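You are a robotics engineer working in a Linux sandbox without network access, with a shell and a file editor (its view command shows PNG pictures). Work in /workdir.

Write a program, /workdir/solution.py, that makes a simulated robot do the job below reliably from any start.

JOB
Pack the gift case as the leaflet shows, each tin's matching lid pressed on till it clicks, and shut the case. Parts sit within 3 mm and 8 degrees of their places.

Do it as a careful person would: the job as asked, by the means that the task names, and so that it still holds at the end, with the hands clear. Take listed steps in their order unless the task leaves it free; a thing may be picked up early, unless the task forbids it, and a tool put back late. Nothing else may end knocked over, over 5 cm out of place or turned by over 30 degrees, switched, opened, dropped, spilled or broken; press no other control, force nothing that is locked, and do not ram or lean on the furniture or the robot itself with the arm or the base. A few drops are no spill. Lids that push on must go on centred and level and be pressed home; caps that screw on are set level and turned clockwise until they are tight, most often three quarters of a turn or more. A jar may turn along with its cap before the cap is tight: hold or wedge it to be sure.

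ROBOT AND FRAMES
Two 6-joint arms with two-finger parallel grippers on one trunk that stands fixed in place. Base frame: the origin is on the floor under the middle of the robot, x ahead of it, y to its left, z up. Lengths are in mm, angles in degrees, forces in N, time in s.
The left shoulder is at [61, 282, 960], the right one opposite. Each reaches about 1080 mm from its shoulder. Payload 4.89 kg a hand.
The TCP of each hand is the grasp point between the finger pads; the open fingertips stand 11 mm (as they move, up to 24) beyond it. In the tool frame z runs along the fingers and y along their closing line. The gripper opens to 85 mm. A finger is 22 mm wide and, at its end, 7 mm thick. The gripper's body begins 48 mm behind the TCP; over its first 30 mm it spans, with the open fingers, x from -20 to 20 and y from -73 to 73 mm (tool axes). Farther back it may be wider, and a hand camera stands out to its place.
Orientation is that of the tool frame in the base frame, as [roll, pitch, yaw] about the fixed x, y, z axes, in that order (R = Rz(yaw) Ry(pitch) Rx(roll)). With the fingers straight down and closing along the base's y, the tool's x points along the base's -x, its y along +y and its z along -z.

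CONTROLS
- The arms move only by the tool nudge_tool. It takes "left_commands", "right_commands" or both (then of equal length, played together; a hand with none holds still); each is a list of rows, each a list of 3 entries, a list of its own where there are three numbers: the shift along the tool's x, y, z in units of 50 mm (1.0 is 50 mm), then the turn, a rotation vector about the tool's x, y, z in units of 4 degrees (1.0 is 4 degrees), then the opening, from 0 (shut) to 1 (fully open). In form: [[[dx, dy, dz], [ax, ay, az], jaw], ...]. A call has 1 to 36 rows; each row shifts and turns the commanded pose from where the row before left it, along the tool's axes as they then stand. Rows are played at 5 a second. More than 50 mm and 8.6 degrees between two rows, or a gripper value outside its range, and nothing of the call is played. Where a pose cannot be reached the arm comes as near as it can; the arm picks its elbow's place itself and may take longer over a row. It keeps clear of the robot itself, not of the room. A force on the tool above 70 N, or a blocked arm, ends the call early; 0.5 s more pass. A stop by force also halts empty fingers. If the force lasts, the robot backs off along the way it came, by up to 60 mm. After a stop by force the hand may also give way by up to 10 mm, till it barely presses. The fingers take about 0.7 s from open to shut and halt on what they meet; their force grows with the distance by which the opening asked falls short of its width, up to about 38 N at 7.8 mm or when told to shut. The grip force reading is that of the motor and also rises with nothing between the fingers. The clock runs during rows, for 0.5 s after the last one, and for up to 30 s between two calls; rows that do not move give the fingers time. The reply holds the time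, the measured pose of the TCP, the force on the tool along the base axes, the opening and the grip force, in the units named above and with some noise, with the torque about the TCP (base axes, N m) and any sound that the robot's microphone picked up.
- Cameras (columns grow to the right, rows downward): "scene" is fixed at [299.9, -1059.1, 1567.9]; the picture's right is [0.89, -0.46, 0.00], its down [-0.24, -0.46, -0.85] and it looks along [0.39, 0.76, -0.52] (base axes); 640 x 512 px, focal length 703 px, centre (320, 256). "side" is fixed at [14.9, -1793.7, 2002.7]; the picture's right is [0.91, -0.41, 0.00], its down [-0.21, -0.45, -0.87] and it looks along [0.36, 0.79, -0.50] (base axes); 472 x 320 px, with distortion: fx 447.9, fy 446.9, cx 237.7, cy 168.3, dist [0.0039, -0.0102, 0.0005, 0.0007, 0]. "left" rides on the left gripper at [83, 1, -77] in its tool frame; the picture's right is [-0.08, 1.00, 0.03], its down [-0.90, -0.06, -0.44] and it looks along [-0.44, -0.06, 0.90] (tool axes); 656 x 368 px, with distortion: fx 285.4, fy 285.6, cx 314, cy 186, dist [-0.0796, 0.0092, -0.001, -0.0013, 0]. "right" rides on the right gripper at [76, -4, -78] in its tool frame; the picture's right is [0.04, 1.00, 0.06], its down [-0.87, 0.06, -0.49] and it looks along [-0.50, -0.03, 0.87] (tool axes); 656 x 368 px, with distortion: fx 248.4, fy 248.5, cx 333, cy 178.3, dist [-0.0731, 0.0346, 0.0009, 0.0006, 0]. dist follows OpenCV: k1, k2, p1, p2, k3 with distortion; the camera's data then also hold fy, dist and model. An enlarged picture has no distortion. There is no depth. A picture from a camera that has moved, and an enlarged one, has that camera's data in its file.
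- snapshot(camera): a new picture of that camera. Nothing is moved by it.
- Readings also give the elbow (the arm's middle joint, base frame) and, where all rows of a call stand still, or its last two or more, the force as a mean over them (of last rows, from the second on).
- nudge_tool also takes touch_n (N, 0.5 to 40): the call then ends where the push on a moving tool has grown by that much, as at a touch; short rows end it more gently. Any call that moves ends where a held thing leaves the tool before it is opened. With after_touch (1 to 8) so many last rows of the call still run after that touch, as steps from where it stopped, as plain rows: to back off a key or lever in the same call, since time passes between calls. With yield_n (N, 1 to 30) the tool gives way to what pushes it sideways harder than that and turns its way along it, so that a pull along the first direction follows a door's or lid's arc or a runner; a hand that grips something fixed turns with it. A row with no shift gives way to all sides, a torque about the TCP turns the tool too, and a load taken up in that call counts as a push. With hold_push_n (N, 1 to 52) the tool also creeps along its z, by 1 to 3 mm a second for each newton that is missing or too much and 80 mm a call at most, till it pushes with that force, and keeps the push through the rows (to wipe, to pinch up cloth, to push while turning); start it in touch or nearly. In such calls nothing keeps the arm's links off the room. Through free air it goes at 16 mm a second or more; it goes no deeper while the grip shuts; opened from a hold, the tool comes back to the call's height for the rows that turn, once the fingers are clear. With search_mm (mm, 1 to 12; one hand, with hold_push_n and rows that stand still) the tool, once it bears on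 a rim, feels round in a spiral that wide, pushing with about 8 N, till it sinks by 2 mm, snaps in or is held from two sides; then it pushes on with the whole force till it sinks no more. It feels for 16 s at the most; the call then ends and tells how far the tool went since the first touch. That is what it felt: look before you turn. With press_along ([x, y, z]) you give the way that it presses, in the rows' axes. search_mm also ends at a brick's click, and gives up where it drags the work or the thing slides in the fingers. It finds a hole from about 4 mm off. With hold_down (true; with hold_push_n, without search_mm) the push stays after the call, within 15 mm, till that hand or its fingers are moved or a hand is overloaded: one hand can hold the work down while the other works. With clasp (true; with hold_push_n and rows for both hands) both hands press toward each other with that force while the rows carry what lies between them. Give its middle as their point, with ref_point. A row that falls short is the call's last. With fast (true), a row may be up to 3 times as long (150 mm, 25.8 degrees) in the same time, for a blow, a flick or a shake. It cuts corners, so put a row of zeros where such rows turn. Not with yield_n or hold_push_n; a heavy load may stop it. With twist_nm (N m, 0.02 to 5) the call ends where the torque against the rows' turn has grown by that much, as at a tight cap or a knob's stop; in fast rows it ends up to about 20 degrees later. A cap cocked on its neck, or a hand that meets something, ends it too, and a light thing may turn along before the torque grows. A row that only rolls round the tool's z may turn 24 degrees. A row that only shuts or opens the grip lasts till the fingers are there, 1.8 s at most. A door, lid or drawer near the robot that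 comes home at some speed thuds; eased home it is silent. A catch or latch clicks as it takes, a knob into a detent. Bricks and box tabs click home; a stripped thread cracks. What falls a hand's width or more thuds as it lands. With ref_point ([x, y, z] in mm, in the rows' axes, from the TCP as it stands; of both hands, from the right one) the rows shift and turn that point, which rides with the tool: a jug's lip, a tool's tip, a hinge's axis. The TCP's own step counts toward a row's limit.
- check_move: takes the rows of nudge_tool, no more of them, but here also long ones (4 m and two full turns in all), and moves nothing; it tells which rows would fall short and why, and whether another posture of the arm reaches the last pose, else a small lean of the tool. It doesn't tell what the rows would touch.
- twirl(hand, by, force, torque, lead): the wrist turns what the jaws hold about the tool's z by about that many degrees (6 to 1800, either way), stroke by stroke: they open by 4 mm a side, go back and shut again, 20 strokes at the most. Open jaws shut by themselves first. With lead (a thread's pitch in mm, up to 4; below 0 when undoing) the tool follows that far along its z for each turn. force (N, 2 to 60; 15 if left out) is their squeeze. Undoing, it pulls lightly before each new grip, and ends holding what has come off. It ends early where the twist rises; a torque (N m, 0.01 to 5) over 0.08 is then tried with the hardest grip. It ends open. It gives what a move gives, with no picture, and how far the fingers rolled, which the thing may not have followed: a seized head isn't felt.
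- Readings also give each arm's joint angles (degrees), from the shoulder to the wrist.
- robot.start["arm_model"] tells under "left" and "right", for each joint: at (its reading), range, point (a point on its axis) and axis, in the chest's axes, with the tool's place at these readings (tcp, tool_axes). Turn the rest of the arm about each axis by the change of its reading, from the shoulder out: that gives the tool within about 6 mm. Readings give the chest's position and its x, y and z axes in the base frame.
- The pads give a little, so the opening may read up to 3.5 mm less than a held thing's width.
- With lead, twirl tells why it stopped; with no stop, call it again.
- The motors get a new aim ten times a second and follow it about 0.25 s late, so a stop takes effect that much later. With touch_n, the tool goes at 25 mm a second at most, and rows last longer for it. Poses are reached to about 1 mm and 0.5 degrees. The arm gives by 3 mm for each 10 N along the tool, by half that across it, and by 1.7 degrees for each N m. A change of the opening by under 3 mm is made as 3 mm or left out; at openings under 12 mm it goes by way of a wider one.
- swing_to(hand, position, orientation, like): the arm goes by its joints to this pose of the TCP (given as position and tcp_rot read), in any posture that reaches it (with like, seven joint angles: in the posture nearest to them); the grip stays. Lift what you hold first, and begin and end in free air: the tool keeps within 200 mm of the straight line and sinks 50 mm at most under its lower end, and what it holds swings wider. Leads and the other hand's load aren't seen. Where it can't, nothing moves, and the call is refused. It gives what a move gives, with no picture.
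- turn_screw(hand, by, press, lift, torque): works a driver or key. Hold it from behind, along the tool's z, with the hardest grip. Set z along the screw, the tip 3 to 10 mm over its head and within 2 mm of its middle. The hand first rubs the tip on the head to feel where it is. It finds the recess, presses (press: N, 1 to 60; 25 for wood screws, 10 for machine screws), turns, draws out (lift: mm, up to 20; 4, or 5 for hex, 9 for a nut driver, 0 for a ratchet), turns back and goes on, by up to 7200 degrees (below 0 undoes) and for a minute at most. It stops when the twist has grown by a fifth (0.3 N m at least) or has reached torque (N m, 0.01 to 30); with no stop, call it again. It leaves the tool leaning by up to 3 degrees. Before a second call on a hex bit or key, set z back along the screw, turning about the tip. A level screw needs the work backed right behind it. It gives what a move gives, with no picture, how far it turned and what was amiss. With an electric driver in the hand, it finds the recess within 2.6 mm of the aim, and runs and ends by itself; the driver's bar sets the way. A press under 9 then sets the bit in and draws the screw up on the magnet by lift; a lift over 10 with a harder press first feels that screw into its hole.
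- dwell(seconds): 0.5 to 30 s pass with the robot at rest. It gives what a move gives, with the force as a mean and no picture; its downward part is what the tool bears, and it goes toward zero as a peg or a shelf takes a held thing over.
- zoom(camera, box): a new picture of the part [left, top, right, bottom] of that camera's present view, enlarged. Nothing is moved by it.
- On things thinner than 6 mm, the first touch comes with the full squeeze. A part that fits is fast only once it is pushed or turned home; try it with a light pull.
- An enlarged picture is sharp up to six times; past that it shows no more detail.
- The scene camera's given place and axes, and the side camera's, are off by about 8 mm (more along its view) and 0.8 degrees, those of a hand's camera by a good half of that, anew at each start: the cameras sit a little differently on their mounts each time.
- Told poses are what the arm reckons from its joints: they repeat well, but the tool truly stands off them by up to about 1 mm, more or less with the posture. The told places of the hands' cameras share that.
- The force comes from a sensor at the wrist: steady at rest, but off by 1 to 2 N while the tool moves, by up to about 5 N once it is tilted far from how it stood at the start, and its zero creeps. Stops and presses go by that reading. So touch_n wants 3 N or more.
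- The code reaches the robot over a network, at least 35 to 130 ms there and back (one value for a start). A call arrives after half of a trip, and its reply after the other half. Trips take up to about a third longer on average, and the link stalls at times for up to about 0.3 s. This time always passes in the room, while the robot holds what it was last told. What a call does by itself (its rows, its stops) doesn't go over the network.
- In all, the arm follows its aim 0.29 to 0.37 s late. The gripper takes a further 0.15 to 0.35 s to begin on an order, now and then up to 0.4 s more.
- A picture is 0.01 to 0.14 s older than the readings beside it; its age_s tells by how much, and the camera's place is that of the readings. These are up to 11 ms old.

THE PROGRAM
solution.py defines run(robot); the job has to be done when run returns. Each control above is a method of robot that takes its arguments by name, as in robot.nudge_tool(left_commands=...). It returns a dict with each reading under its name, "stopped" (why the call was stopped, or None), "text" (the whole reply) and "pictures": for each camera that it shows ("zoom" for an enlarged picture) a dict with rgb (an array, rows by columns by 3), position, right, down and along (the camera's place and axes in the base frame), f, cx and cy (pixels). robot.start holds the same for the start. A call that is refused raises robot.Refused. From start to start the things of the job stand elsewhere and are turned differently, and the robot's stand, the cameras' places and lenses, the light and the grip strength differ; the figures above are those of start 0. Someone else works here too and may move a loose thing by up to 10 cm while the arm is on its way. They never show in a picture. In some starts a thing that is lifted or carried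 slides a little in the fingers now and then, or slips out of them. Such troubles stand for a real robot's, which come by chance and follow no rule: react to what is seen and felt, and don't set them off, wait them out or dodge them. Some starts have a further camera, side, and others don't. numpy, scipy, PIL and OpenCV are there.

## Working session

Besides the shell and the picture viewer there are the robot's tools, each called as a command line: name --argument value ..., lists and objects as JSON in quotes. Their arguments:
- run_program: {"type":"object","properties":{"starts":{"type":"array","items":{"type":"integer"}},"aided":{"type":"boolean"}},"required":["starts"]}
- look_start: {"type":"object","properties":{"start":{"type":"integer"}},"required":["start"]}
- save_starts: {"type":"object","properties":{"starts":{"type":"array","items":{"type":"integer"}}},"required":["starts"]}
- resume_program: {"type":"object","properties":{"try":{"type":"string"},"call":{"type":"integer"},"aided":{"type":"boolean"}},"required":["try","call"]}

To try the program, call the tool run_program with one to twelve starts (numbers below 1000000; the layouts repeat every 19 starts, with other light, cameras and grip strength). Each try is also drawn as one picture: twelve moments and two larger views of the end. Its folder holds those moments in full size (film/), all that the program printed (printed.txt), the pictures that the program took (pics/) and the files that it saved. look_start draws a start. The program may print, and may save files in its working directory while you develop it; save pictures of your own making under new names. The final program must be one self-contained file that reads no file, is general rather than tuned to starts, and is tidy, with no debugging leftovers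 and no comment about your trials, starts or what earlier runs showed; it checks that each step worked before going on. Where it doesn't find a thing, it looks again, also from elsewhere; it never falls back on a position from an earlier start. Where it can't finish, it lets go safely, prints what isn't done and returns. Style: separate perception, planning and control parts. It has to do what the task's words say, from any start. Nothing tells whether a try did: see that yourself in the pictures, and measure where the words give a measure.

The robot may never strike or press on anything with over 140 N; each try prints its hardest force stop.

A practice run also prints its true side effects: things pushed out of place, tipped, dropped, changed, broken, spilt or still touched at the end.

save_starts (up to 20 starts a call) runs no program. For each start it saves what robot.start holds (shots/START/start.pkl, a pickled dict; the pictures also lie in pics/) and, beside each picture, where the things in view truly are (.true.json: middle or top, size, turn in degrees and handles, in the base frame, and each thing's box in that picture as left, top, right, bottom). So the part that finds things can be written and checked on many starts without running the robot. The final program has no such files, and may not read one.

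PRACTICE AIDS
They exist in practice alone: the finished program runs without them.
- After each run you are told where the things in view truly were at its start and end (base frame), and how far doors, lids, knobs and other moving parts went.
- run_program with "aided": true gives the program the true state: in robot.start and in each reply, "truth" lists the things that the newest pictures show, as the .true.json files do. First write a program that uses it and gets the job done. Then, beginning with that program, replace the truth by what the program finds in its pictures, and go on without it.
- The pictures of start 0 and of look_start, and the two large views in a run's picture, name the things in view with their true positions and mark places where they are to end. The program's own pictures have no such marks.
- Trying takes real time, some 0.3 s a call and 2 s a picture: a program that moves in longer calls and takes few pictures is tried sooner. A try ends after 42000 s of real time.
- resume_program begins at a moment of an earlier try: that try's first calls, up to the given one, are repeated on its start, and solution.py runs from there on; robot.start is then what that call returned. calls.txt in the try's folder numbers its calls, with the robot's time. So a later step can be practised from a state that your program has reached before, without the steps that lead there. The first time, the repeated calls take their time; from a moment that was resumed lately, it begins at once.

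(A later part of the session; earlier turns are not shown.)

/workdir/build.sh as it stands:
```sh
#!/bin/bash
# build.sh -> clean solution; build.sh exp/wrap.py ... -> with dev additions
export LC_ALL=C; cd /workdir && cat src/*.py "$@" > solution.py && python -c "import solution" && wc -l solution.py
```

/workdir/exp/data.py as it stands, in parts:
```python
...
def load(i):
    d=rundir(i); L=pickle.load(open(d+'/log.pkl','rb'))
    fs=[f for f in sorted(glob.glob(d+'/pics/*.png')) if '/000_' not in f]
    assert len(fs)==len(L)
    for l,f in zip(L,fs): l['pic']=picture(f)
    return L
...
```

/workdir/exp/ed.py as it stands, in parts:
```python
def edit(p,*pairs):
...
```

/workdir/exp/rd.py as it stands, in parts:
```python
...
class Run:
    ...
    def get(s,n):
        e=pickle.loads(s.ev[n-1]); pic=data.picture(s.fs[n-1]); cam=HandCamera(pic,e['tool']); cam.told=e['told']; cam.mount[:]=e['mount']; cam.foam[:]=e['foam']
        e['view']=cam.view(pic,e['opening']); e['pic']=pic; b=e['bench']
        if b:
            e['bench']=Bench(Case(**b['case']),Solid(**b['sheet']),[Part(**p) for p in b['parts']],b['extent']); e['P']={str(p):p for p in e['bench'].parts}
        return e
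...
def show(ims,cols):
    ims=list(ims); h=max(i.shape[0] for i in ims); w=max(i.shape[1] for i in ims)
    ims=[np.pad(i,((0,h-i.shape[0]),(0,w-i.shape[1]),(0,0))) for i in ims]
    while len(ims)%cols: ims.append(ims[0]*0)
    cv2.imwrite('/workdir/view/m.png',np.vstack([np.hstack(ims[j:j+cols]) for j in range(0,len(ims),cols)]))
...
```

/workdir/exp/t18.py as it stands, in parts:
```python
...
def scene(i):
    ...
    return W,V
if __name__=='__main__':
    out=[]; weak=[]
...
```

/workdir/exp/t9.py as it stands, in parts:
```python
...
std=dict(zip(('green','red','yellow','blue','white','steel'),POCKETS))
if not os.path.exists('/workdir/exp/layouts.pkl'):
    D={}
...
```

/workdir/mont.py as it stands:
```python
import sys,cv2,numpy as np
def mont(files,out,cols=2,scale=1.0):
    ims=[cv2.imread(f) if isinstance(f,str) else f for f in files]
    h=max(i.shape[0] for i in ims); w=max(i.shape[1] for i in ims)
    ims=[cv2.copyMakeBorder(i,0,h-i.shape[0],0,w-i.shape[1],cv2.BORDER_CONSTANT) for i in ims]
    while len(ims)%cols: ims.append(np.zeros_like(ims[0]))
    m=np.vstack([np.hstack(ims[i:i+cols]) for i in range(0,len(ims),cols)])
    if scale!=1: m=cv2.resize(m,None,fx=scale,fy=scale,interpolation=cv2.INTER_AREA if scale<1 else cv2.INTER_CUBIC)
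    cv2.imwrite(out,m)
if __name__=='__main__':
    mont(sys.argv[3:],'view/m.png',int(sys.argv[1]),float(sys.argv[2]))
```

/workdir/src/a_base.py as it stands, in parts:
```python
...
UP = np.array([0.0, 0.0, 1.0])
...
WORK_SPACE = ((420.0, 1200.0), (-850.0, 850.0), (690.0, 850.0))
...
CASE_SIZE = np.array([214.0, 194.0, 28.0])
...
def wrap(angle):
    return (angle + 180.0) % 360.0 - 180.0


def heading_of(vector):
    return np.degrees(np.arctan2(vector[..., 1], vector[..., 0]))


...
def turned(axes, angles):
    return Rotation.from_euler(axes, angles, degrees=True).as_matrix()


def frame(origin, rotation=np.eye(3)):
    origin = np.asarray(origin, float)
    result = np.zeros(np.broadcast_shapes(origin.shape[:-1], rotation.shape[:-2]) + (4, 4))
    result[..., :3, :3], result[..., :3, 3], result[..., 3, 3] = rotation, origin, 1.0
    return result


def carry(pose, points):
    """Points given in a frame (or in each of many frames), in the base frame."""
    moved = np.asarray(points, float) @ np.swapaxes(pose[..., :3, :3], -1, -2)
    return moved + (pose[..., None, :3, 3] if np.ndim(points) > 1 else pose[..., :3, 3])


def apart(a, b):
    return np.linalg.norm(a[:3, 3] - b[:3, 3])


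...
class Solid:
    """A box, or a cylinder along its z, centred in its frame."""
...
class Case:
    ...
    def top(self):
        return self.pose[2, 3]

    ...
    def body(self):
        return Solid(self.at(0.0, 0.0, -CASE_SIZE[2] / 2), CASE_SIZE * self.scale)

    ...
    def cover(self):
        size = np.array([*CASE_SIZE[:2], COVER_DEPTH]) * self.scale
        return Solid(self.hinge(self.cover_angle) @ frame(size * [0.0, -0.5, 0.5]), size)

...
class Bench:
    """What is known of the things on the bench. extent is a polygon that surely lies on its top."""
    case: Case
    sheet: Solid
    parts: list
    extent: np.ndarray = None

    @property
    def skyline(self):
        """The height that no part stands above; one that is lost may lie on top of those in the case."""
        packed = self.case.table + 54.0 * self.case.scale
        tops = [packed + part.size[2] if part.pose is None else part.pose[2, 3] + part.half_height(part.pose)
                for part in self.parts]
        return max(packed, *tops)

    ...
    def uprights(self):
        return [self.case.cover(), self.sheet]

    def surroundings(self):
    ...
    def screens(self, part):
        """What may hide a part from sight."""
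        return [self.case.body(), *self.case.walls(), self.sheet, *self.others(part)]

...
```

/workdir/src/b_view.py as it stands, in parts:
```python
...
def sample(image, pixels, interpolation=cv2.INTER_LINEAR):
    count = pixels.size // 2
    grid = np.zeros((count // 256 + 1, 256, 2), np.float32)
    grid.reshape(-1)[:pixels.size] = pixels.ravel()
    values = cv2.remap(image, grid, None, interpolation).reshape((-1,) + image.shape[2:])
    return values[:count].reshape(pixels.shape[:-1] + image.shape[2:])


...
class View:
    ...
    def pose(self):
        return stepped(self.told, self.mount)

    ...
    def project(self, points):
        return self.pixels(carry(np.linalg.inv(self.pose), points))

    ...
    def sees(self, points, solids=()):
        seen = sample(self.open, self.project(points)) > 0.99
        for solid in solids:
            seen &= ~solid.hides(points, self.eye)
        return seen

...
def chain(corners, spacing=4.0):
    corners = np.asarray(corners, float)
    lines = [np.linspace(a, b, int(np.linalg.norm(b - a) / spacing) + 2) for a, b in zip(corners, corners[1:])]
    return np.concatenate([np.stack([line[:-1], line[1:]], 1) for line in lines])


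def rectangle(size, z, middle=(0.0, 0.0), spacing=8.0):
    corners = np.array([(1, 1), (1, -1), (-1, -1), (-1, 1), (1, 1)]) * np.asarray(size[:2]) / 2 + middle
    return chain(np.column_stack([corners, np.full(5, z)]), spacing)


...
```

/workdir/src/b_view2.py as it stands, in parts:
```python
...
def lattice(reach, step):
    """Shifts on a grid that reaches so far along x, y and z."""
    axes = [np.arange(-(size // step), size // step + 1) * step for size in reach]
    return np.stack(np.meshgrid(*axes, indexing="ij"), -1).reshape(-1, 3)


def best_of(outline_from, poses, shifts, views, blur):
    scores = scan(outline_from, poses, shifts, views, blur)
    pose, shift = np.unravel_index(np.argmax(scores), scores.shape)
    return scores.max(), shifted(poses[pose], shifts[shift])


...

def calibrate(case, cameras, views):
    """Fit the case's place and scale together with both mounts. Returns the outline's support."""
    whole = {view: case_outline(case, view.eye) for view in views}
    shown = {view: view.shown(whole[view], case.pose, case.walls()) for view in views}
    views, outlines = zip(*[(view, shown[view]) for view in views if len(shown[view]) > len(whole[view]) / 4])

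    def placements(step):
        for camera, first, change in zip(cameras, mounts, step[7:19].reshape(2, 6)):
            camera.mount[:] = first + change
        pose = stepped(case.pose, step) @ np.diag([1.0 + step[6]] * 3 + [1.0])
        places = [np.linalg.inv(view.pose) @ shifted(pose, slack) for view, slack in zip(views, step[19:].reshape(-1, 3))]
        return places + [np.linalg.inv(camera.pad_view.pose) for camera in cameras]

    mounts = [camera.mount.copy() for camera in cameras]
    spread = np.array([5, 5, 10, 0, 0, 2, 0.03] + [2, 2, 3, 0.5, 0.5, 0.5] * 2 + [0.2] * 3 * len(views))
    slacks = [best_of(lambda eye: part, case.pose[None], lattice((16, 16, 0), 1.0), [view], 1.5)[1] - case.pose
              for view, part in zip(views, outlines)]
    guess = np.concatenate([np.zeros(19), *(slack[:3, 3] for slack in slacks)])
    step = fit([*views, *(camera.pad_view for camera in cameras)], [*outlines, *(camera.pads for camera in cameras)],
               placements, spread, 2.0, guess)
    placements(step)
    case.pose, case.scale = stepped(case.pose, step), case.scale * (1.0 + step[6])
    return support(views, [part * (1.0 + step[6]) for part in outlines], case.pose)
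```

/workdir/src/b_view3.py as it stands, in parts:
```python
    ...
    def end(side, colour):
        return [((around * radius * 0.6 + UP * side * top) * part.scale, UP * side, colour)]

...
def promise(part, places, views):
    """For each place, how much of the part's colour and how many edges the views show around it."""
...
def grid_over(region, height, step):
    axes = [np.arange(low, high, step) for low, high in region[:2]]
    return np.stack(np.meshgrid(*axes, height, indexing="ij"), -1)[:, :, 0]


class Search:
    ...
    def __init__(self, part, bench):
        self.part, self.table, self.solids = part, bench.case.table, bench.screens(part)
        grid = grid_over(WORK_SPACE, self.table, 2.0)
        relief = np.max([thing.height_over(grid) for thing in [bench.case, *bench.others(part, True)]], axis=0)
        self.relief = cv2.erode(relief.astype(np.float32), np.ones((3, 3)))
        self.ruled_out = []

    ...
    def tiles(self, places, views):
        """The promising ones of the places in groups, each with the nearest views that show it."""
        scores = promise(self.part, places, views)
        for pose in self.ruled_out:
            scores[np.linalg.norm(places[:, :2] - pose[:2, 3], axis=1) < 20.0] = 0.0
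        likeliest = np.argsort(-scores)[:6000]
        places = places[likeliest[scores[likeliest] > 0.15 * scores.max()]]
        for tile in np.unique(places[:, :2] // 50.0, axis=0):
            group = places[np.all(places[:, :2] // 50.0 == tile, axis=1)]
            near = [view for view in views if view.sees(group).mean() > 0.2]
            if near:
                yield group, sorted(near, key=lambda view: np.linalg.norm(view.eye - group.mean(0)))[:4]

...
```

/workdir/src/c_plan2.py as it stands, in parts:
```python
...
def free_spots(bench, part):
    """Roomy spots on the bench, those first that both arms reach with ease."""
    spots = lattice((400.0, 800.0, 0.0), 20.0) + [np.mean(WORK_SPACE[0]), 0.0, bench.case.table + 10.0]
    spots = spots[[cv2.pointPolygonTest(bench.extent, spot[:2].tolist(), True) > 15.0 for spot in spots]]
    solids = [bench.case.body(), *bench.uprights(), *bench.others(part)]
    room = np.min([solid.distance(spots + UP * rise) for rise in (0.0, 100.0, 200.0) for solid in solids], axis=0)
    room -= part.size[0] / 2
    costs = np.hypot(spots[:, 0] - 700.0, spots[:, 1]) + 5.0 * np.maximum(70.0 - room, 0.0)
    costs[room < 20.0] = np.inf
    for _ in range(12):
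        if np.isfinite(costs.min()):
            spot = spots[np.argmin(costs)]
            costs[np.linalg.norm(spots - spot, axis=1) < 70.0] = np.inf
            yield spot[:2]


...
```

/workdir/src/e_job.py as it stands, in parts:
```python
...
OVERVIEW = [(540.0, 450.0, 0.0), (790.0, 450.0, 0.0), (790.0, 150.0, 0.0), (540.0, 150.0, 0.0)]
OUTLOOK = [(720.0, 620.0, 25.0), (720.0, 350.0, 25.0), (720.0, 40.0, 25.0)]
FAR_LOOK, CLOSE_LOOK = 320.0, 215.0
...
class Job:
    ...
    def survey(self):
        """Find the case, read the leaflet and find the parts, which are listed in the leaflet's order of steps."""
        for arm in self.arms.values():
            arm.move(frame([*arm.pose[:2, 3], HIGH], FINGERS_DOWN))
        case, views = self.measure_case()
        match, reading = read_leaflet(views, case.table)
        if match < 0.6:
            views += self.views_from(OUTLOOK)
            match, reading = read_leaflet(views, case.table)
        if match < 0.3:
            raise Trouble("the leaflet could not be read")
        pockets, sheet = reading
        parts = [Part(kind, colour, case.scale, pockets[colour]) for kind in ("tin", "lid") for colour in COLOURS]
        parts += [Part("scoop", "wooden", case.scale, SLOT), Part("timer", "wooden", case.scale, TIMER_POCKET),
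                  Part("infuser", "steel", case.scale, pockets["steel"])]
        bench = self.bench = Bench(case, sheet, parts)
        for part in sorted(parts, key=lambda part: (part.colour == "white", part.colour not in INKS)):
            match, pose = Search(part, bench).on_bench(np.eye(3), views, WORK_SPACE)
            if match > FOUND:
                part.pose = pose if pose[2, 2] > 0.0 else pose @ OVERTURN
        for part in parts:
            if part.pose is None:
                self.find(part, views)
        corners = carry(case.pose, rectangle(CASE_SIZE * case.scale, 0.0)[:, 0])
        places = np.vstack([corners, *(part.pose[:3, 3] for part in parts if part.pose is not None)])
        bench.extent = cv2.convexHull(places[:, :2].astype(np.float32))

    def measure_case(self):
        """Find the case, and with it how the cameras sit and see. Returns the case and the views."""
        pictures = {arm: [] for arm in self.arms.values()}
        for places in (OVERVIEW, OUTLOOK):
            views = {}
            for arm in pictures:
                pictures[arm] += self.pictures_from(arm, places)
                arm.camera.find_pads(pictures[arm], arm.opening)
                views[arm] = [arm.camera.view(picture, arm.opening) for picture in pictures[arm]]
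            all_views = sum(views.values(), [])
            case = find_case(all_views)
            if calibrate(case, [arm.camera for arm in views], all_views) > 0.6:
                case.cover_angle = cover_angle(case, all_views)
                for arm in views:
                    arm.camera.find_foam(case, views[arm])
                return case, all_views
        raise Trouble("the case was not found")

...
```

```bash
cd /workdir && for s in 20 21 22 23; do echo == $s; grep -n -B3 "did not get where" runs/018_start$s/log.txt | grep -v "^--" | cut -c1-150 | sed 's/  */ /g' | head -${N:-20}; done
```

```text
== 20
1158-929/313 on_bench yellow lid 0.33 [ 831.2 -595. 761.3] [-0.4 0.9 0. ]
1159-929/313 on_things yellow lid 0.14 [815.1 0.7 762.2] [0.8 0.3 0.5]
1160-930/313 r 18 [ 816.5 -572.7 867.6] F [-1. 5. 4.5] w 85.20 stopped in row 17 (right hand): the force on 
1161:930/313 TROUBLE the arm did not get where it was to go
1184-954/323 on_bench yellow lid 0.36 [ 653.8 -749.3 761.3] [-0.8 -0.6 -0. ]
1185-954/323 on_things yellow lid 0.23 [862.6 118.7 775. ] [ 0.5 0.4 -0.7]
1186-955/323 r 36 [ 698. -592.6 866. ] F [0.4 5.3 1.1] w 86.10 stopped in row 35 (right hand): the force on 
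1187:955/323 TROUBLE the arm did not get where it was to go
1210-978/333 on_bench yellow lid 0.47 [ 653.9 -749.4 761.3] [-0.8 -0.6 -0. ]
1211-978/333 on_things yellow lid 0.25 [862.2 118.4 775.2] [-0.5 -0.4 0.8]
1212-979/333 r 36 [ 696.5 -594.2 864.2] F [-0.2 6.7 0.3] w 86.10 stopped in row 35 (right hand): the force on 
1213:979/333 TROUBLE the arm did not get where it was to go
1264-1028/353 r 17 [ 751. -693.4 888.2] F [-12.1 16.6 32.9] w 76.40 
1265-1029/353 r 3 [ 752. -693.8 886.8] F [-18.8 27.5 59. ] w 76.00 
1266-1030/353 r 3 [ 751.5 -694.2 892.8] F [-11.9 4.5 21.2] w 78.00 stopped in row 2 (right hand): the force on t 
1267:1030/353 TROUBLE the arm did not get where it was to go
1290-1053/363 on_bench yellow lid 0.45 [ 655.1 -752.2 761.3] [-0.8 -0.6 -0. ]
1291-1053/363 on_things yellow lid 0.27 [862.5 119.8 774.5] [-0.6 0.2 0.8]
1292-1054/363 r 36 [ 699.3 -593.2 869.1] F [1. 7.1 1.7] w 86.10 stopped in row 35 (right hand): the force on 
1293:1054/363 TROUBLE the arm did not get where it was to go
== 21
152-114/42 on_things yellow lid 0.04 [ 740.1 -300.3 758.7] [0.6 0.7 0.5]
153-115/42 r 24 [ 917.2 -679.4 865.6] F [-7.1 43.7 1.4] w 84.80 
154-116/42 r 3 [ 916.7 -680.9 864.2] F [-0.8 5.7 -0.2] w 86.10 stopped in row 3 (right hand): the force on t 
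155:116/42 TROUBLE the arm did not get where it was to go
432-356/111 on_bench yellow lid 0.48 [ 648.8 -794.8 757.6] [-0.9 -0.5 -0. ]
433-356/111 on_things yellow lid 0.27 [833.1 5.8 774.1] [-0. 0.4 -0.9]
434-357/111 r 36 [ 674.2 -733.3 886.3] F [-7. 0.9 6.9] w 85.50 stopped in row 36 (right hand): the force on 
435:357/111 TROUBLE the arm did not get where it was to go
458-380/121 on_bench yellow lid 0.48 [ 648.3 -813.1 757.6] [0.9 0.5 0. ]
459-380/121 on_things yellow lid 0.26 [831.5 5.6 775.7] [-0.3 -0.6 0.7]
460-381/121 r 19 [ 701.2 -686.2 883.5] F [3.2 5.1 2.5] w 78.50 stopped in row 16 (right hand): the force on 
461:381/121 TROUBLE the arm did not get where it was to go
569-474/158 on_bench yellow tin 0.40 [ 773.1 -843.5 755.4] [-0.8 -0.7 -0. ]
570-474/158 on_things yellow tin 0.23 [811.6 31.9 825.6] [ 0.3 -0. 1. ]
571-475/158 r 27 [ 772.5 -787.3 910.8] F [-0.9 -0.5 5.2] w 86.30 stopped in row 27 (right hand): the force on 
572:475/158 TROUBLE the arm did not get where it was to go
== 22
256-218/86 on_things wooden timer 0.29 [ 986.2 -116.8 772.4] [ 0.4 -0.6 -0.7]
257-219/86 l 18 [ 450.8 481.2 1080.2] F [ 1.2 0.6 -1.1] w 85.10 
258-220/86 r 18 [ 763.8 -769. 912. ] F [-0.2 -1.1 1.1] w 85.10 stopped in row 15 (right hand): the force on 
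259:220/86 TROUBLE the arm did not get where it was to go
874-734/235 on_things wooden timer 0.28 [702. 196.6 765.1] [ 0.9 -0.2 0.5]
875-735/235 r 30 [ 765.4 -631.5 884.8] F [ 3.7 18. 31.7] w 75.90 
876-736/235 r 3 [ 767.5 -630.6 891.5] F [-6.5 11. 20.5] w 78.70 stopped in row 3 (right hand): the force on t 
877:736/235 TROUBLE the arm did not get where it was to go
1007-851/283 on_bench wooden timer 0.29 [ 727.2 -644.6 746.3] [-0.9 -0.4 -0. ]
1008-851/283 on_things wooden timer 0.25 [713.4 192.3 789.1] [ 0.7 -0.3 0.7]
1009-852/283 r 30 [ 766.2 -618.2 892. ] F [2.2 2.2 5. ] w 78.70 stopped in row 30 (right hand): the force on 
1010:852/283 TROUBLE the arm did not get where it was to go
1049-893/301 on_bench wooden timer 0.30 [ 726.4 -642.8 746.3] [-0.9 -0.4 -0. ]
1050-893/301 on_things wooden timer 0.25 [714.7 196.7 789.1] [ 0.7 -0.2 0.7]
1051-894/301 r 30 [ 760.6 -586.8 884.2] F [1.7 7. 3.3] w 84.00 stopped in row 29 (right hand): the force on 
1052:894/301 TROUBLE the arm did not get where it was to go
1089-934/319 on_bench wooden timer 0.29 [ 726.8 -643.4 746.3] [-0.9 -0.4 -0. ]
1090-934/319 on_things wooden timer 0.23 [715.7 182.3 774.8] [ 0.7 -0.5 0.5]
1091-935/319 r 30 [ 765.5 -597.6 886.4] F [4. 5. 4.8] w 80.40 stopped in row 30 (right hand): the force on 
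1092:935/319 TROUBLE the arm did not get where it was to go
== 23
438-371/136 l 11 [ 530.1 -225. 920.8] F [-1.7 -0.7 2.6] w 66.80 
439-372/136 l 11 [ 530.1 -225. 920.7] F [-1.8 -0.9 2.7] w 66.80 
440-373/136 l 11 [ 530.1 -225. 920.7] F [-1.8 -0.5 2.5] w 66.80 
441:373/136 TROUBLE the arm did not get where it was to go
811-665/243 on_things green tin 0.18 [ 830. -415. 782.] [ 0.2 -0.1 1. ]
812-666/243 r 21 [ 576.2 -813.2 898.9] F [ 0. 38.8 32.3] w 78.80 
813-667/243 r 3 [ 575.9 -813.2 899.3] F [-4.6 17.5 11.6] w 78.80 stopped in row 3 (right hand): the force on t 
814:667/243 TROUBLE the arm did not get where it was to go
815-667/243 TAKE white lid right [ 804.2 -139.7 789.2] [39.9 -7.1 -0.4] way [ 0. 0. 70.8] to [871.5 -71.4 803.4] cost 43
816-668/243 r 2 [ 573.5 -810.8 902.9] F [-11.5 20.7 18.1] w 72.80 
817-669/243 r 22 [ 587.7 -793.9 898.1] F [ 1.3 -1. 2.1] w 66.10 stopped in row 3 (right hand): the held thing 
818:669/243 TROUBLE the arm did not get where it was to go
```

```bash
cd /workdir && for s in 20 21 22 23 24; do echo == $s; grep  "TRUE\|MESS\|NOPLAN" runs/018_start$s/log.txt | cut -c1-100 | sed 's/  */ /g; s/TRUE //; s/^[0-9]*\///' | head -22 | paste -sd'|'; done
```

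```text
== 20
8 MESS 1|12 white tin [-0. -0.5 -0.9] 0 thought 0|30 white tin [-0.7 -0. -0.7] 90 thought 90|36 white tin [-0.1 0.1 -0.7] 180 thought 0|40 yellow lid [-0.9 -0.2 -1. ] 0 thought 0|46 yellow lid [-0.3 0.5 -0.5] 180 thought 180|52 steel infuser [-0.6 0.4 -0.9] 0 thought 0|52 MESSED|102 white lid [-0.9 0.8 -0.1] 0 thought 0|112 white lid [-0.7 0.9 -1.2] 0 thought 0|146 white tin False False thought False|164 white lid [-0.9 0.9 1.5] 0 thought 15|194 white lid [-0.6 0.1 1.7] 0 thought 11|219 white lid [-1.5 0.3 1.3] 0 thought 11|244 white lid [-1.1 1.4 1.3] 0 thought 11|268 white lid [-0.4 0.9 1.3] 0 thought 11|294 white lid [-1.1 0.3 1.8] 0 thought 11
== 21
8 MESS 1|12 white tin [-0.2 0.6 -1.8] 0 thought 0|32 white tin [ 0.1 -0.7 -2. ] 90 thought 90|32 NOPLAN white tin 180|36 yellow lid [-0.2 0.9 -1.6] 0 thought 0|60 steel infuser [ 0.5 1. -1.7] 90 thought 90|60 MESSED|91 white lid [-0. 0.7 -0.7] 0 thought 0|131 yellow lid [-0.3 1. -1.1] 180 thought 0|142 yellow lid [-0.3 0.6 -1.4] 180 thought 180|165 yellow lid [-0.6 0.4 -1.1] 0 thought 0|197 steel infuser [-0.3 0.8 -2.1] 0 thought 0
== 22
8 MESS 0|12 steel infuser [-0. -0. 0.] 0 thought 0|18 steel infuser [-0.4 -0.4 0.6] 91 thought 90|48 steel infuser [ 0.2 -0.6 0.4] 180 thought 0|62 wooden timer [ 0.5 -0.5 0.1] 0 thought 0|90 white lid [-0.3 0.4 0.1] 0 thought 0|96 white lid [-0.6 -0.4 0.1] 180 thought 180|96 MESSED|111 yellow tin [-0.3 0.1 -0.4] 0 thought 0|132 white lid [-0.5 0.5 -0. ] 180 thought 180|141 white lid [-0.5 -0.2 -0.2] 180 thought 180|150 white lid [-0.3 0.5 -0.1] 0 thought 0|189 wooden timer [-0.1 -0.2 -0.2] 90 thought 90|205 wooden timer [-0.8 -0.3 -0.1] 90 thought 90|211 wooden timer [-0.3 0.1 0.2] 90 thought 90|257 wooden timer [ 0.1 -0.5 0.1] 90 thought 89
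== 23
14 MESS 0|18 steel infuser [-0.7 0.6 -0.4] 0 thought 0|54 steel infuser False False thought False|76 wooden timer [-0.5 -0.2 0.3] 0 thought 0|106 wooden timer False False thought False|110 white lid [-0.3 1. 0.5] 0 thought 0|116 white lid [-1.1 0.1 0.6] 180 thought 180|116 MESSED|140 white lid [-1.2 -0. 0.8] 180 thought 180|149 white lid [-0.4 0. 0.8] 180 thought 180|158 white lid [-1.1 -0.2 0.6] 180 thought 0|170 white lid [-0.4 0.4 0.3] 180 thought 9|194 white tin [ 31.1 -327. 6. ] 0 thought 90|227 white lid [72.8 72.7 7.8] 180 thought 7|261 white lid [69.7 70.9 20.7] 180 thought 16|290 white lid [-3.2 2. 9.3] 180 thought 29|321 white lid [ 61.6 -68.1 8.6] 180 thought 6|353 white lid [-4. 0.4 5.9] 180 thought 27|375 white lid [-3.8 -2.8 10.1] 180 thought 9|405 white lid [-2. -0. 5.1] 180 thought 30|437 white lid [-2.9 -3.1 9.5] 180 thought 27|467 white lid [-4.4 -3.2 10. ] 180 thought 29
== 24
8 MESS 1|12 white tin [ 0.1 -0.7 0.6] 0 thought 0|46 white tin [1.8 1. 0.5] 90 thought 90|46 NOPLAN white tin 180|50 yellow lid [-0.6 -0.4 0.4] 0 thought 0|56 yellow lid [-0.7 -1.1 0.6] 180 thought 180|62 steel infuser [ 0.7 -1.3 0.6] 90 thought 90|62 MESSED|100 yellow lid [-1.5 0.5 0.3] 0 thought 0|131 steel infuser [-0.7 -0. -0.6] 0 thought 0|151 steel infuser [-0.6 -0.1 -0.5] 0 thought 0|177 steel infuser [-0.6 -1.4 0.9] 0 thought 0
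```

```bash
cd /workdir && python mont.py 3 0.8 runs/018_start2[0-4]/pics/000_scene.png shots/7/pics/000_scene.png 2>&1 | tail -1; ls shots/7 shots/7/pics | head -20
```

```text
shots/7:
pics
start.pkl

shots/7/pics:
000_left.json
000_left.png
000_left.true.json
000_right.json
000_right.png
000_right.true.json
000_scene.json
000_scene.png
000_scene.true.json
000_side.json
000_side.png
000_side.true.json
```

View /workdir/view/m.png

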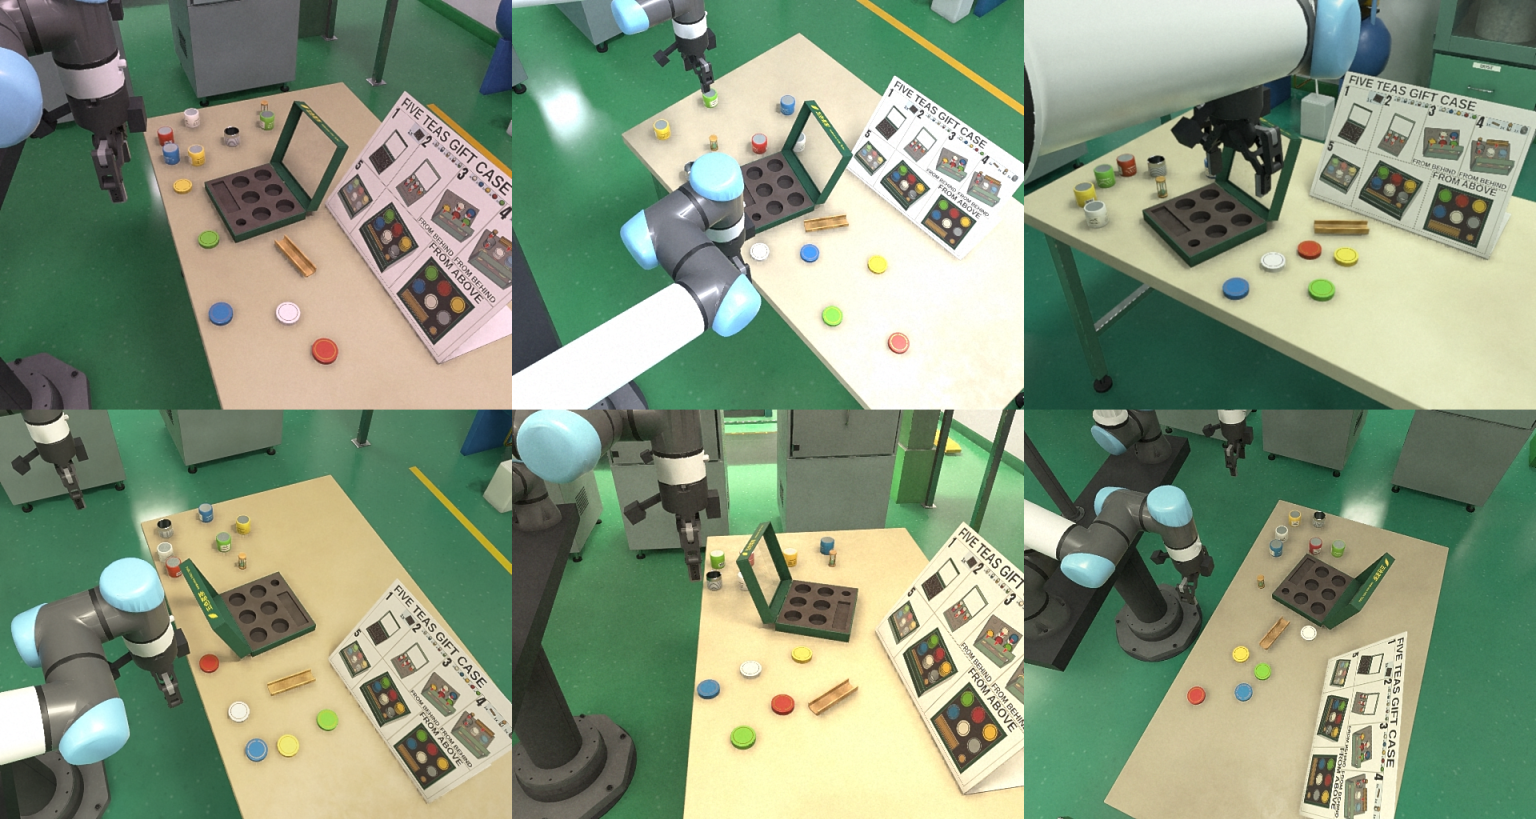

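```bash
cd /workdir && ls runs/018_start2*/pics/000_side.png; python - <<'E'
import sys; sys.path[:0]=['/workdir/exp']
from rd import *
ims=[]
for name,ns in (('018_start20',(5,6,311)),('018_start21',(5,6,)),('018_start22',(5,6,233))):
    r=Run(name)
    for n in ns:
        e=r.get(n); im=cv2.resize(cv2.imread(r.fs[n-1]),None,fx=.75,fy=.75,interpolation=cv2.INTER_AREA); cv2.putText(im,'%s %d %s'%(name[-2:],n,e['tool'][:3,3].round()),(5,20),0,.6,(255,0,255),2); ims.append(im)
ims.append(cv2.imread(glob.glob('/workdir/runs/018_start2*/pics/000_side.png')[0])[:276])
show(ims,3)
E
```

```text
runs/018_start20/pics/000_side.png
runs/018_start21/pics/000_side.png
runs/018_start22/pics/000_side.png
runs/018_start23/pics/000_side.png
runs/018_start24/pics/000_side.png
```

View /workdir/view/m.png

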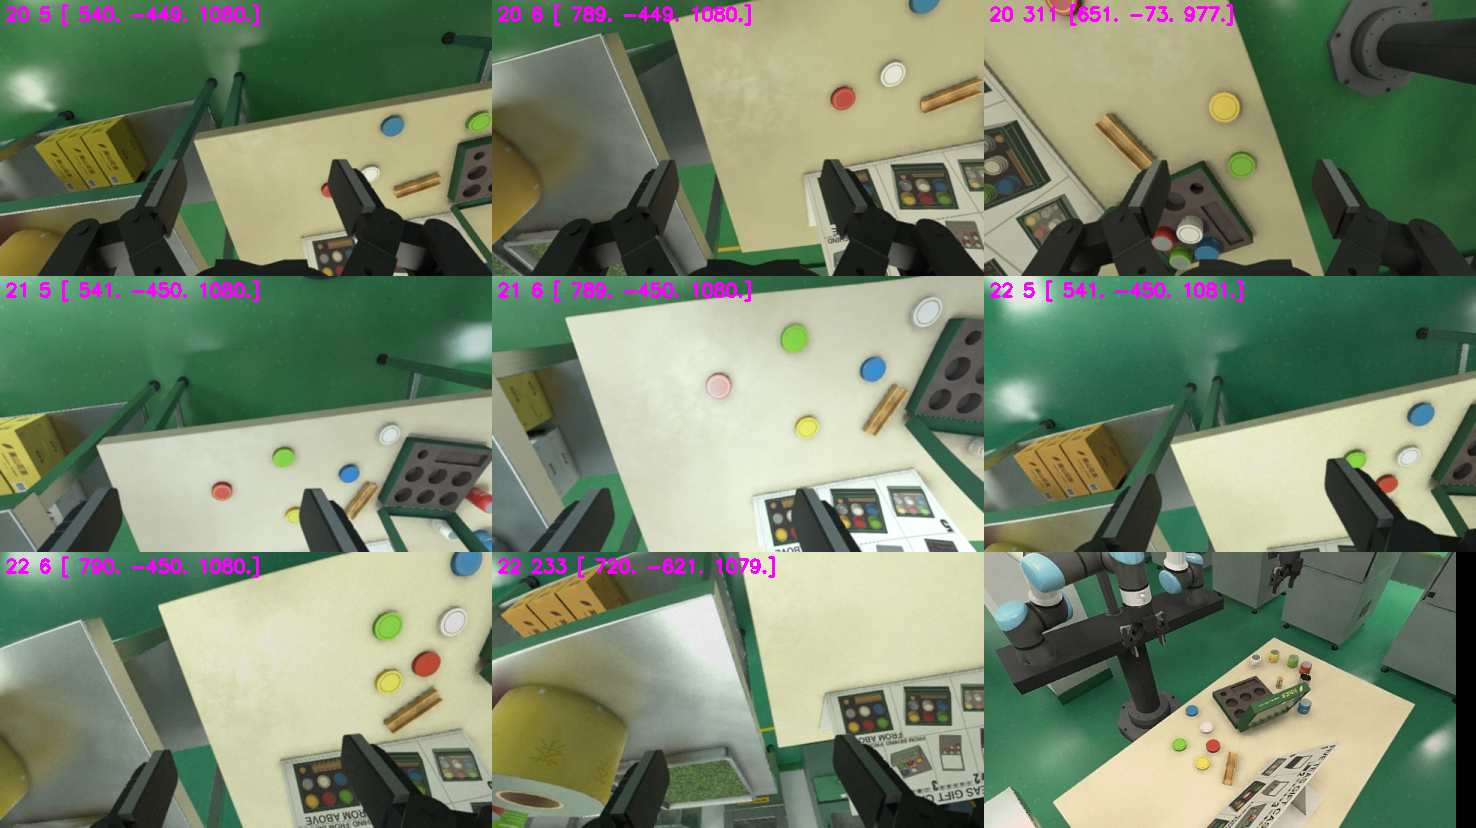

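```bash
cd /workdir/exp && export OMP_NUM_THREADS=1 OPENBLAS_NUM_THREADS=1 && cat > t20.py <<'E'
from t18 import *
def mosaic(W,V,step=5.,reg=((300,1400),(-1100,900))):
    g=grid_over(reg,W.case.table,step); seen=np.array([v.sees(g)*(1/np.linalg.norm(g-v.eye,axis=-1)**8)*((g-v.eye)@v.pose[:3,2]>150) for v in V]); col=np.array([sample(v.rgb,v.project(g)) for v in V])
    im=((col*seen[...,None]).sum(0)/(seen.sum(0)[...,None]+1e-40)).clip(0,255).astype(np.uint8)[::-1,::-1,::-1].copy()
    return im,lambda p:np.int32(np.round(np.stack([(reg[1][1]-p[...,1])/step-1,(reg[0][1]-p[...,0])/step-1],-1)))
if __name__=='__main__':
    ims=[]
    for i in range(19):
        W,V=scene(i); im,px=mosaic(W,V)
        yaws=np.arange(-30,30.,.5); line=chain([(0,-400,0),(0,400,0)],20.)
        s,f=best_of(lambda e:line,frame([560,0,W.case.table],turned('z',yaws[:,None])),lattice((150,0,0),3.),V,2.)
        ends=[]
        for side in (1,-1):
            sh=lattice((0,300,0),3.)@f[:3,:3].T; m,p=best_of(lambda e:chain([(0,0,0),(400,0,0)],20.),(f@frame([0,side*620,0]))[None],sh,V,2.); ends.append(p)
            cv2.polylines(im,[px(carry(p,[[0,0,0],[400,0,0]]))],0,(0,0,255))
        cv2.polylines(im,[px(np.array([e[:3,3] for e in ends]))],0,(0,0,255)); r=np.linalg.inv(ends[1]); P=np.array([(r@p.pose)[:2,3] for p in W.parts]); sh=r@W.sheet.pose
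        print(i,'%.2f'%s,'yaw %.1f'%heading_of(f[:3,0]),'corner',ends[1][:2,3].round(),'len %.0f'%apart(*ends),'parts',P.min(0).round(),P.max(0).round(),'sheet',sh[:2,3].round(),'%.0f'%heading_of(sh[:3,0]),'case',(r@W.case.pose)[:2,3].round())
        cv2.putText(im,str(i),(5,20),0,.6,(255,0,255),2); ims.append(im)
    show(ims[:16],4)
E
python t20.py
```

```text
0 0.77 yaw 2.0 corner [ 624. -617.] len 1195 parts [ 31. 346.] [ 374. 1088.] sheet [481. 321.] -95 case [165. 758.]
1 0.68 yaw 11.0 corner [ 719. -585.] len 1195 parts [ 45. 303.] [ 371. 1115.] sheet [493. 449.] -89 case [211. 724.]
2 0.67 yaw 8.5 corner [ 710. -702.] len 1195 parts [ 58. 245.] [ 432. 1127.] sheet [515. 497.] -90 case [187. 760.]
3 0.76 yaw 8.0 corner [ 711. -608.] len 1195 parts [ 53. 405.] [ 381. 1067.] sheet [523. 366.] -98 case [187. 735.]
4 0.79 yaw -5.0 corner [ 560. -749.] len 1195 parts [ 40. 339.] [ 301. 1136.] sheet [446. 314.] -88 case [242. 702.]
5 0.61 yaw -7.5 corner [ 455. -868.] len 1195 parts [ 33. 342.] [ 394. 1048.] sheet [560. 417.] -88 case [313. 729.]
6 0.81 yaw -1.0 corner [ 591. -653.] len 1198 parts [ 44. 360.] [ 325. 1150.] sheet [503. 398.] -92 case [282. 768.]
7 0.69 yaw -9.0 corner [ 444. -843.] len 1195 parts [ 87. 330.] [ 325. 1124.] sheet [536. 384.] -84 case [283. 814.]
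8 0.72 yaw 9.5 corner [ 704. -609.] len 1198 parts [ 48. 324.] [ 346. 1144.] sheet [486. 336.] -102 case [277. 743.]
9 0.61 yaw -9.0 corner [ 500. -681.] len 1198 parts [ 56. 298.] [ 344. 1158.] sheet [550. 382.] -93 case [214. 777.]
10 0.57 yaw -5.5 corner [ 539. -713.] len 1195 parts [  3. 354.] [ 396. 1113.] sheet [516. 518.] -109 case [236. 673.]
11 0.84 yaw -4.0 corner [ 524. -735.] len 1198 parts [ 45. 424.] [ 321. 1138.] sheet [520. 527.] -110 case [210. 757.]
12 0.51 yaw -14.5 corner [ 573. -310.] len 781 parts [  23. -289.] [406. 502.] sheet [ 520. -148.] -84 case [161. 135.]
13 0.79 yaw 3.0 corner [ 666. -643.] len 1198 parts [ 47. 390.] [ 361. 1144.] sheet [557. 493.] -96 case [265. 727.]
14 0.67 yaw 14.5 corner [ 724. -461.] len 1195 parts [ 35. 364.] [ 333. 1148.] sheet [549. 420.] -96 case [340. 806.]
15 0.78 yaw -4.5 corner [ 519. -786.] len 1198 parts [ 59. 344.] [ 394. 1109.] sheet [504. 400.] -88 case [205. 740.]
16 0.74 yaw 7.0 corner [ 731. -708.] len 1198 parts [ 44. 375.] [ 348. 1149.] sheet [557. 445.] -91 case [249. 800.]
17 0.57 yaw -9.0 corner [ 455. -873.] len 1204 parts [ 26. 356.] [ 339. 1144.] sheet [508. 524.] -96 case [144. 725.]
18 0.70 yaw -8.5 corner [ 466. -753.] len 1198 parts [ 39. 332.] [ 441. 1100.] sheet [506. 352.] -94 case [184. 724.]
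```

View /workdir/view/m.png

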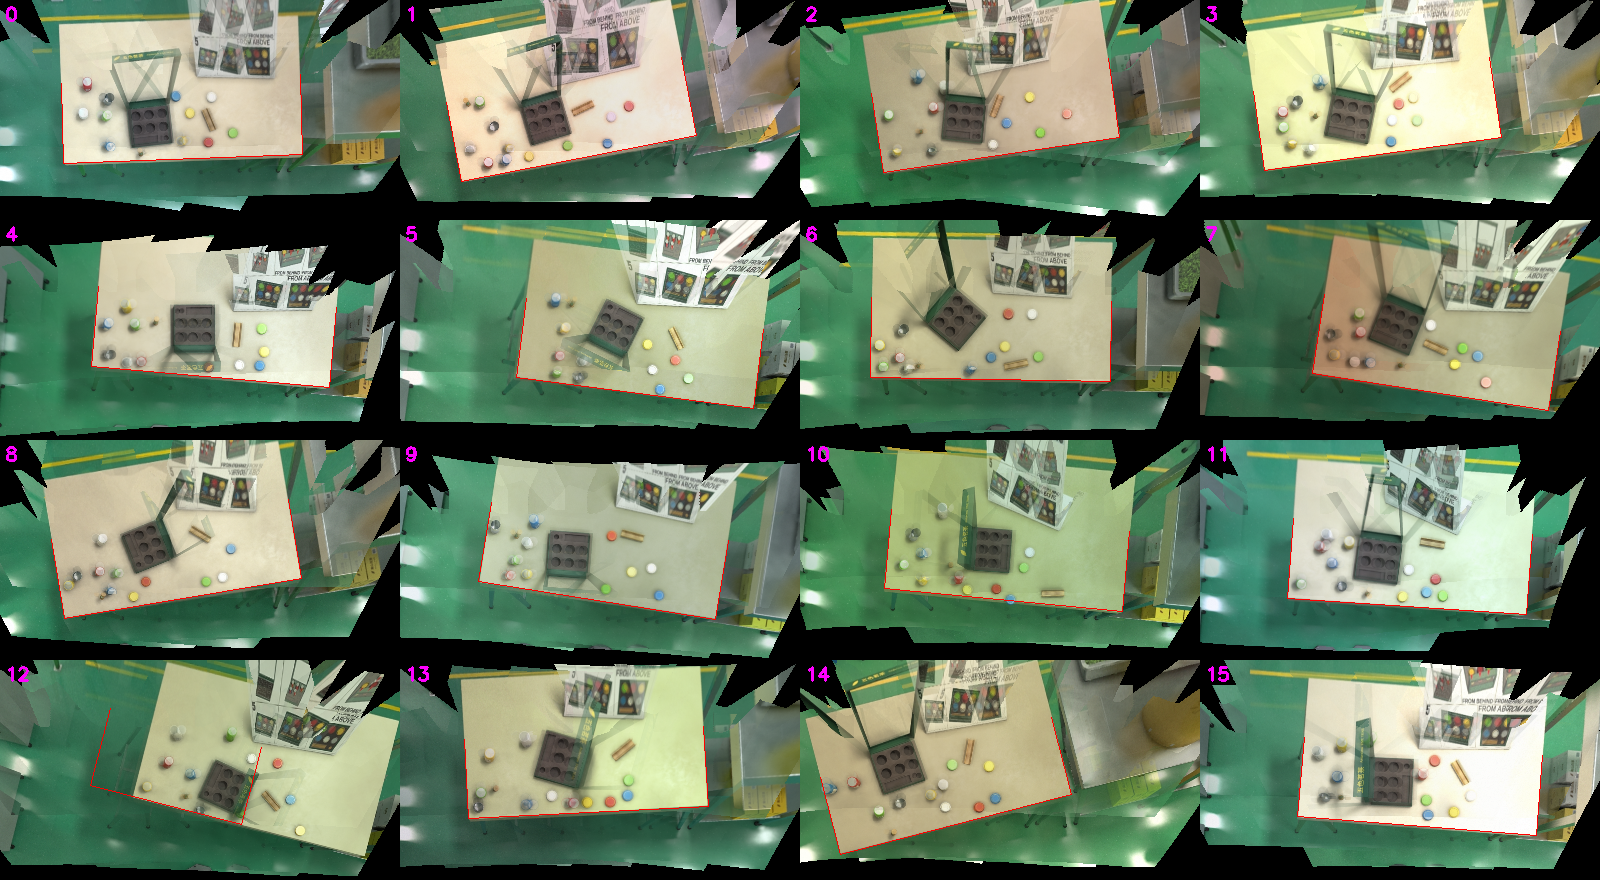

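```bash
cd /workdir/exp && export OMP_NUM_THREADS=1 OPENBLAS_NUM_THREADS=1; grep -n "extent\|WORK_SPACE" ../src/*.py | cut -c1-110; grep -n "extent\|Bench(" t9.py rd.py wrap.py t17.py | cut -c1-260; cat t9.py | head -20 | cut -c1-220
```

```text
../src/a_base.py:24:WORK_SPACE = ((420.0, 1200.0), (-850.0, 850.0), (690.0, 850.0))
../src/a_base.py:247:    """What is known of the things on the bench. extent is a polygon that surely lies on 
../src/a_base.py:251:    extent: np.ndarray = None
../src/b_view2.py:90:    grid = grid_over(WORK_SPACE, np.mean(WORK_SPACE[2]), 10.0)
../src/b_view2.py:107:                               [view], 3.0) for height in np.arange(*WORK_SPACE[2], 20.0
../src/b_view3.py:147:        grid = grid_over(WORK_SPACE, self.table, 2.0)
../src/b_view3.py:154:        cells = (points[..., :2] - np.array(WORK_SPACE)[:2, 0]) / 2.0
../src/b_view3.py:210:    def anywhere(self, views, region=WORK_SPACE):
../src/c_plan2.py:125:    spots = lattice((400.0, 800.0, 0.0), 20.0) + [np.mean(WORK_SPACE[0]), 0.0, bench.cas
../src/c_plan2.py:126:    spots = spots[[cv2.pointPolygonTest(bench.extent, spot[:2].tolist(), True) > 15.0 fo
../src/c_plan3.py:30:        inside = cv2.pointPolygonTest(bench.extent, end[:2].tolist(), True)
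../src/c_plan3.py:90:        if cv2.pointPolygonTest(bench.extent, via[:2, 3].tolist(), True) > 20.0:
../src/e_job.py:120:            match, pose = Search(part, bench).on_bench(np.eye(3), views, WORK_SPACE)
../src/e_job.py:128:        bench.extent = cv2.convexHull(places[:, :2].astype(np.float32))
t9.py:19:    bench=Bench(case,sheet,parts,cv2.convexHull(pts.astype(np.float32)))
rd.py:12:            e['bench']=Bench(Case(**b['case']),Solid(**b['sheet']),[Part(**p) for p in b['parts']],b['extent']); e['P']={str(p):p for p in e['bench'].parts}
wrap.py:28:            mount=arm.camera.mount, foam=arm.camera.foam, told=arm.camera.told, bench=job.bench and dict(case=vars(job.bench.case), sheet=vars(job.bench.sheet), parts=[vars(p) for p in job.bench.parts], extent=job.bench.extent))))
t17.py:11:    parts=[replace(p,pose=None,scale=case.scale) for p in W.parts]; b=Bench(case,W.sheet,parts); tp={str(p):p.pose for p in W.parts}
from dev import *
import pickle,os
std=dict(zip(('green','red','yellow','blue','white','steel'),POCKETS))
if not os.path.exists('/workdir/exp/layouts.pkl'):
    D={}
    for i in range(19):
        S=data.start(i)
        for p in S['pictures'].values(): p.pop('rgb')
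        D[i]=(data.truths(data.load(i)),S)
    pickle.dump(D,open('/workdir/exp/layouts.pkl','wb'))
D=pickle.load(open('/workdir/exp/layouts.pkl','rb'))
def world(i):
    T,S=D[i]; case=true_case(T); parts=[]
    for k in [c+' tin' for c in COLOURS]+[c+' lid' for c in COLOURS]+['bamboo scoop','sand timer','steel infuser']:
        t=T[k]; c,kind=k.split(); p=Part(kind,{'sand':'wooden','bamboo':'wooden'}.get(c,c),case.scale,std.get(c,SLOT if kind=='scoop' else TIMER_POCKET))
        p.pose=frame([*t['centre'][:2],case.table+p.size[2]/2],turned('z',t['yaw'])); parts.append(p)
    t=T['leaflet']; sheet=Solid(frame(t['centre'],turned('xz',(55,t['yaw']))),SHEET_SIZE*t['size'][0]/770)
    pts=np.vstack([[p.pose[:2,3] for p in parts],carry(case.pose,rectangle(CASE_SIZE*case.scale,0)[:,0])[:,:2]])
    bench=Bench(case,sheet,parts,cv2.convexHull(pts.astype(np.float32)))
    models={h:ArmModel(S['arm_model'][h],np.array(S['chest position']),np.linalg.inv(frame(S[h+'_position'],turned('xyz',S[h+'_tcp_rot'])))@camera_frame(S['pictures'][h])) for h in('left','right')}
```

```bash
cd /workdir/exp && export OMP_NUM_THREADS=1 OPENBLAS_NUM_THREADS=1 && python - <<'E'
from ed import edit
edit('src/a_base.py',
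('''    """What is known of the things on the bench. extent is a polygon that surely lies on its top."""
    case: Case
    sheet: Solid
    parts: list
    extent: np.ndarray = None
''','''    """What is known of the bench and the things on it. top is a frame in the middle of its top."""
    case: Case
    sheet: Solid
    parts: list
    top: np.ndarray

    @property
    def region(self):
        corners = carry(self.top, rectangle(BENCH_SIZE, 0.0)[:, 0])[:, :2]
        return np.column_stack([corners.min(0) - 20.0, corners.max(0) + 20.0])

    def inset(self, points):
        """How far points lie inside the edge of the top."""
        return np.min(BENCH_SIZE / 2 - np.abs(carry(np.linalg.inv(self.top), points)[..., :2]), axis=-1)
'''),
('''        return [self.case.cover(), self.sheet]
''','''        """The tall things: the cover, the leaflet, and the trolley that stands at the bench's right end."""
        trolley = Solid(self.top @ frame([0.0, -(BENCH_SIZE[1] + TROLLEY_SIZE[1]) / 2, 0.0]), TROLLEY_SIZE)
        return [self.case.cover(), self.sheet, trolley]
'''),
('''(690.0, 850.0))
''','''(690.0, 850.0))
BENCH_SIZE = np.array([698.0, 1197.0])
TROLLEY_SIZE = np.array([780.0, 900.0, 400.0])
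'''))
edit('src/b_view2.py',('def calibrate(','''def find_top(case, views):
    """The frame in the middle of the bench's top."""
    outline = rectangle(BENCH_SIZE, 0.0, spacing=40.0)
    pose = frame([*case.pose[:2, 3], case.table])
    for step, count in ((12.0, 36), (2.0, 16)):
        turns = pose @ frame([0, 0, 0], turned("z", np.linspace(-1.0, 1.0, count + 1)[:, None] * step * count / 16))
        _, pose = best_of(lambda eye: outline, turns, lattice((0.7 * count, count, 0.0), 1.0) * step, views, 0.6 * step)
    return pose


def calibrate('''))
edit('src/b_view3.py',
('''        self.part, self.table, self.solids = part, bench.case.table, bench.screens(part)
        grid = grid_over(WORK_SPACE, self.table, 2.0)
''','''        self.part, self.bench, self.table, self.solids = part, bench, bench.case.table, bench.screens(part)
        grid = grid_over(bench.region, self.table, 2.0)
'''),
('''        self.relief = cv2.erode(relief.astype(np.float32), np.ones((3, 3)))
''','''        self.corner, self.relief = grid[0, 0, :2], cv2.erode(relief.astype(np.float32), np.ones((3, 3)))
'''),
('np.array(WORK_SPACE)[:2, 0]) / 2.0','self.corner) / 2.0'),
('region=WORK_SPACE','region'),
('scores = promise(self.part, places, views)\n','scores = promise(self.part, places, views) * (self.bench.inset(places) > -20.0)\n'))
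edit('src/c_plan2.py',(('    spots = lattice((400.0','    solids = [bench.case.body()'),'''    spots = carry(bench.top, lattice((*(BENCH_SIZE / 2 - 70.0), 0.0), 20.0) + 10.0 * UP)
'''))
edit('src/c_plan3.py',('inside = cv2.pointPolygonTest(bench.extent, end[:2].tolist(), True)\n','inside = bench.inset(end) - 50.0\n'),
('cv2.pointPolygonTest(bench.extent, via[:2, 3].tolist(), True) > 20.0','bench.inset(via[:3, 3]) > 80.0'))
edit('src/e_job.py',('Bench(case, sheet, parts)','Bench(case, sheet, parts, find_top(case, views))'),('views, WORK_SPACE)','views, bench.region)'),
(('        corners = carry(case.pose, rectangle(CASE_SIZE','\n    def measure_case'),''),
('OUTLOOK = [(720.0, 620.0, 25.0), (720.0, 350.0, 25.0),','OUTLOOK = [(720.0, 480.0, 25.0), (720.0, 260.0, 25.0),'))
edit('exp/t9.py',('cv2.convexHull(pts.astype(np.float32)))',"np.load('/workdir/exp/tops.npy')[i] if os.path.exists('/workdir/exp/tops.npy') else None)"))
edit('exp/rd.py',("b['extent'])","b['top'] if 'top' in b else np.load('/workdir/exp/tops.npy')[int(s.d.split('start')[-1])%19])"))
edit('exp/wrap.py',('extent=job.bench.extent','top=job.bench.top'))
E
cat > t21.py <<'E'
from t20 import *
ims=[]; tops=[]
for i in range(19):
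    W,V=scene(i); im,px=mosaic(W,V,8.); t=time.time(); W.top=find_top(W.case,V); tops.append(W.top)
    cv2.polylines(im,[px(carry(W.top,rectangle(BENCH_SIZE,0)[:,0]))],1,(0,0,255)); ims.append(im); print(i,'%.0f'%min(W.inset(p.pose[:3,3]) for p in W.parts),end=' | ')
print(time.time()-t); np.save('tops.npy',tops); show(ims,5)
E
python t21.py
```

```text
0 31 | 1 45 | 2 58 | 3 53 | 4 39 | 5 31 | 6 44 | 7 73 | 8 46 | 9 40 | 10 4 | 11 45 | 12 24 | 13 45 | 14 34 | 15 59 | 16 46 | 17 26 | 18 42 | 4.0681657791137695
```

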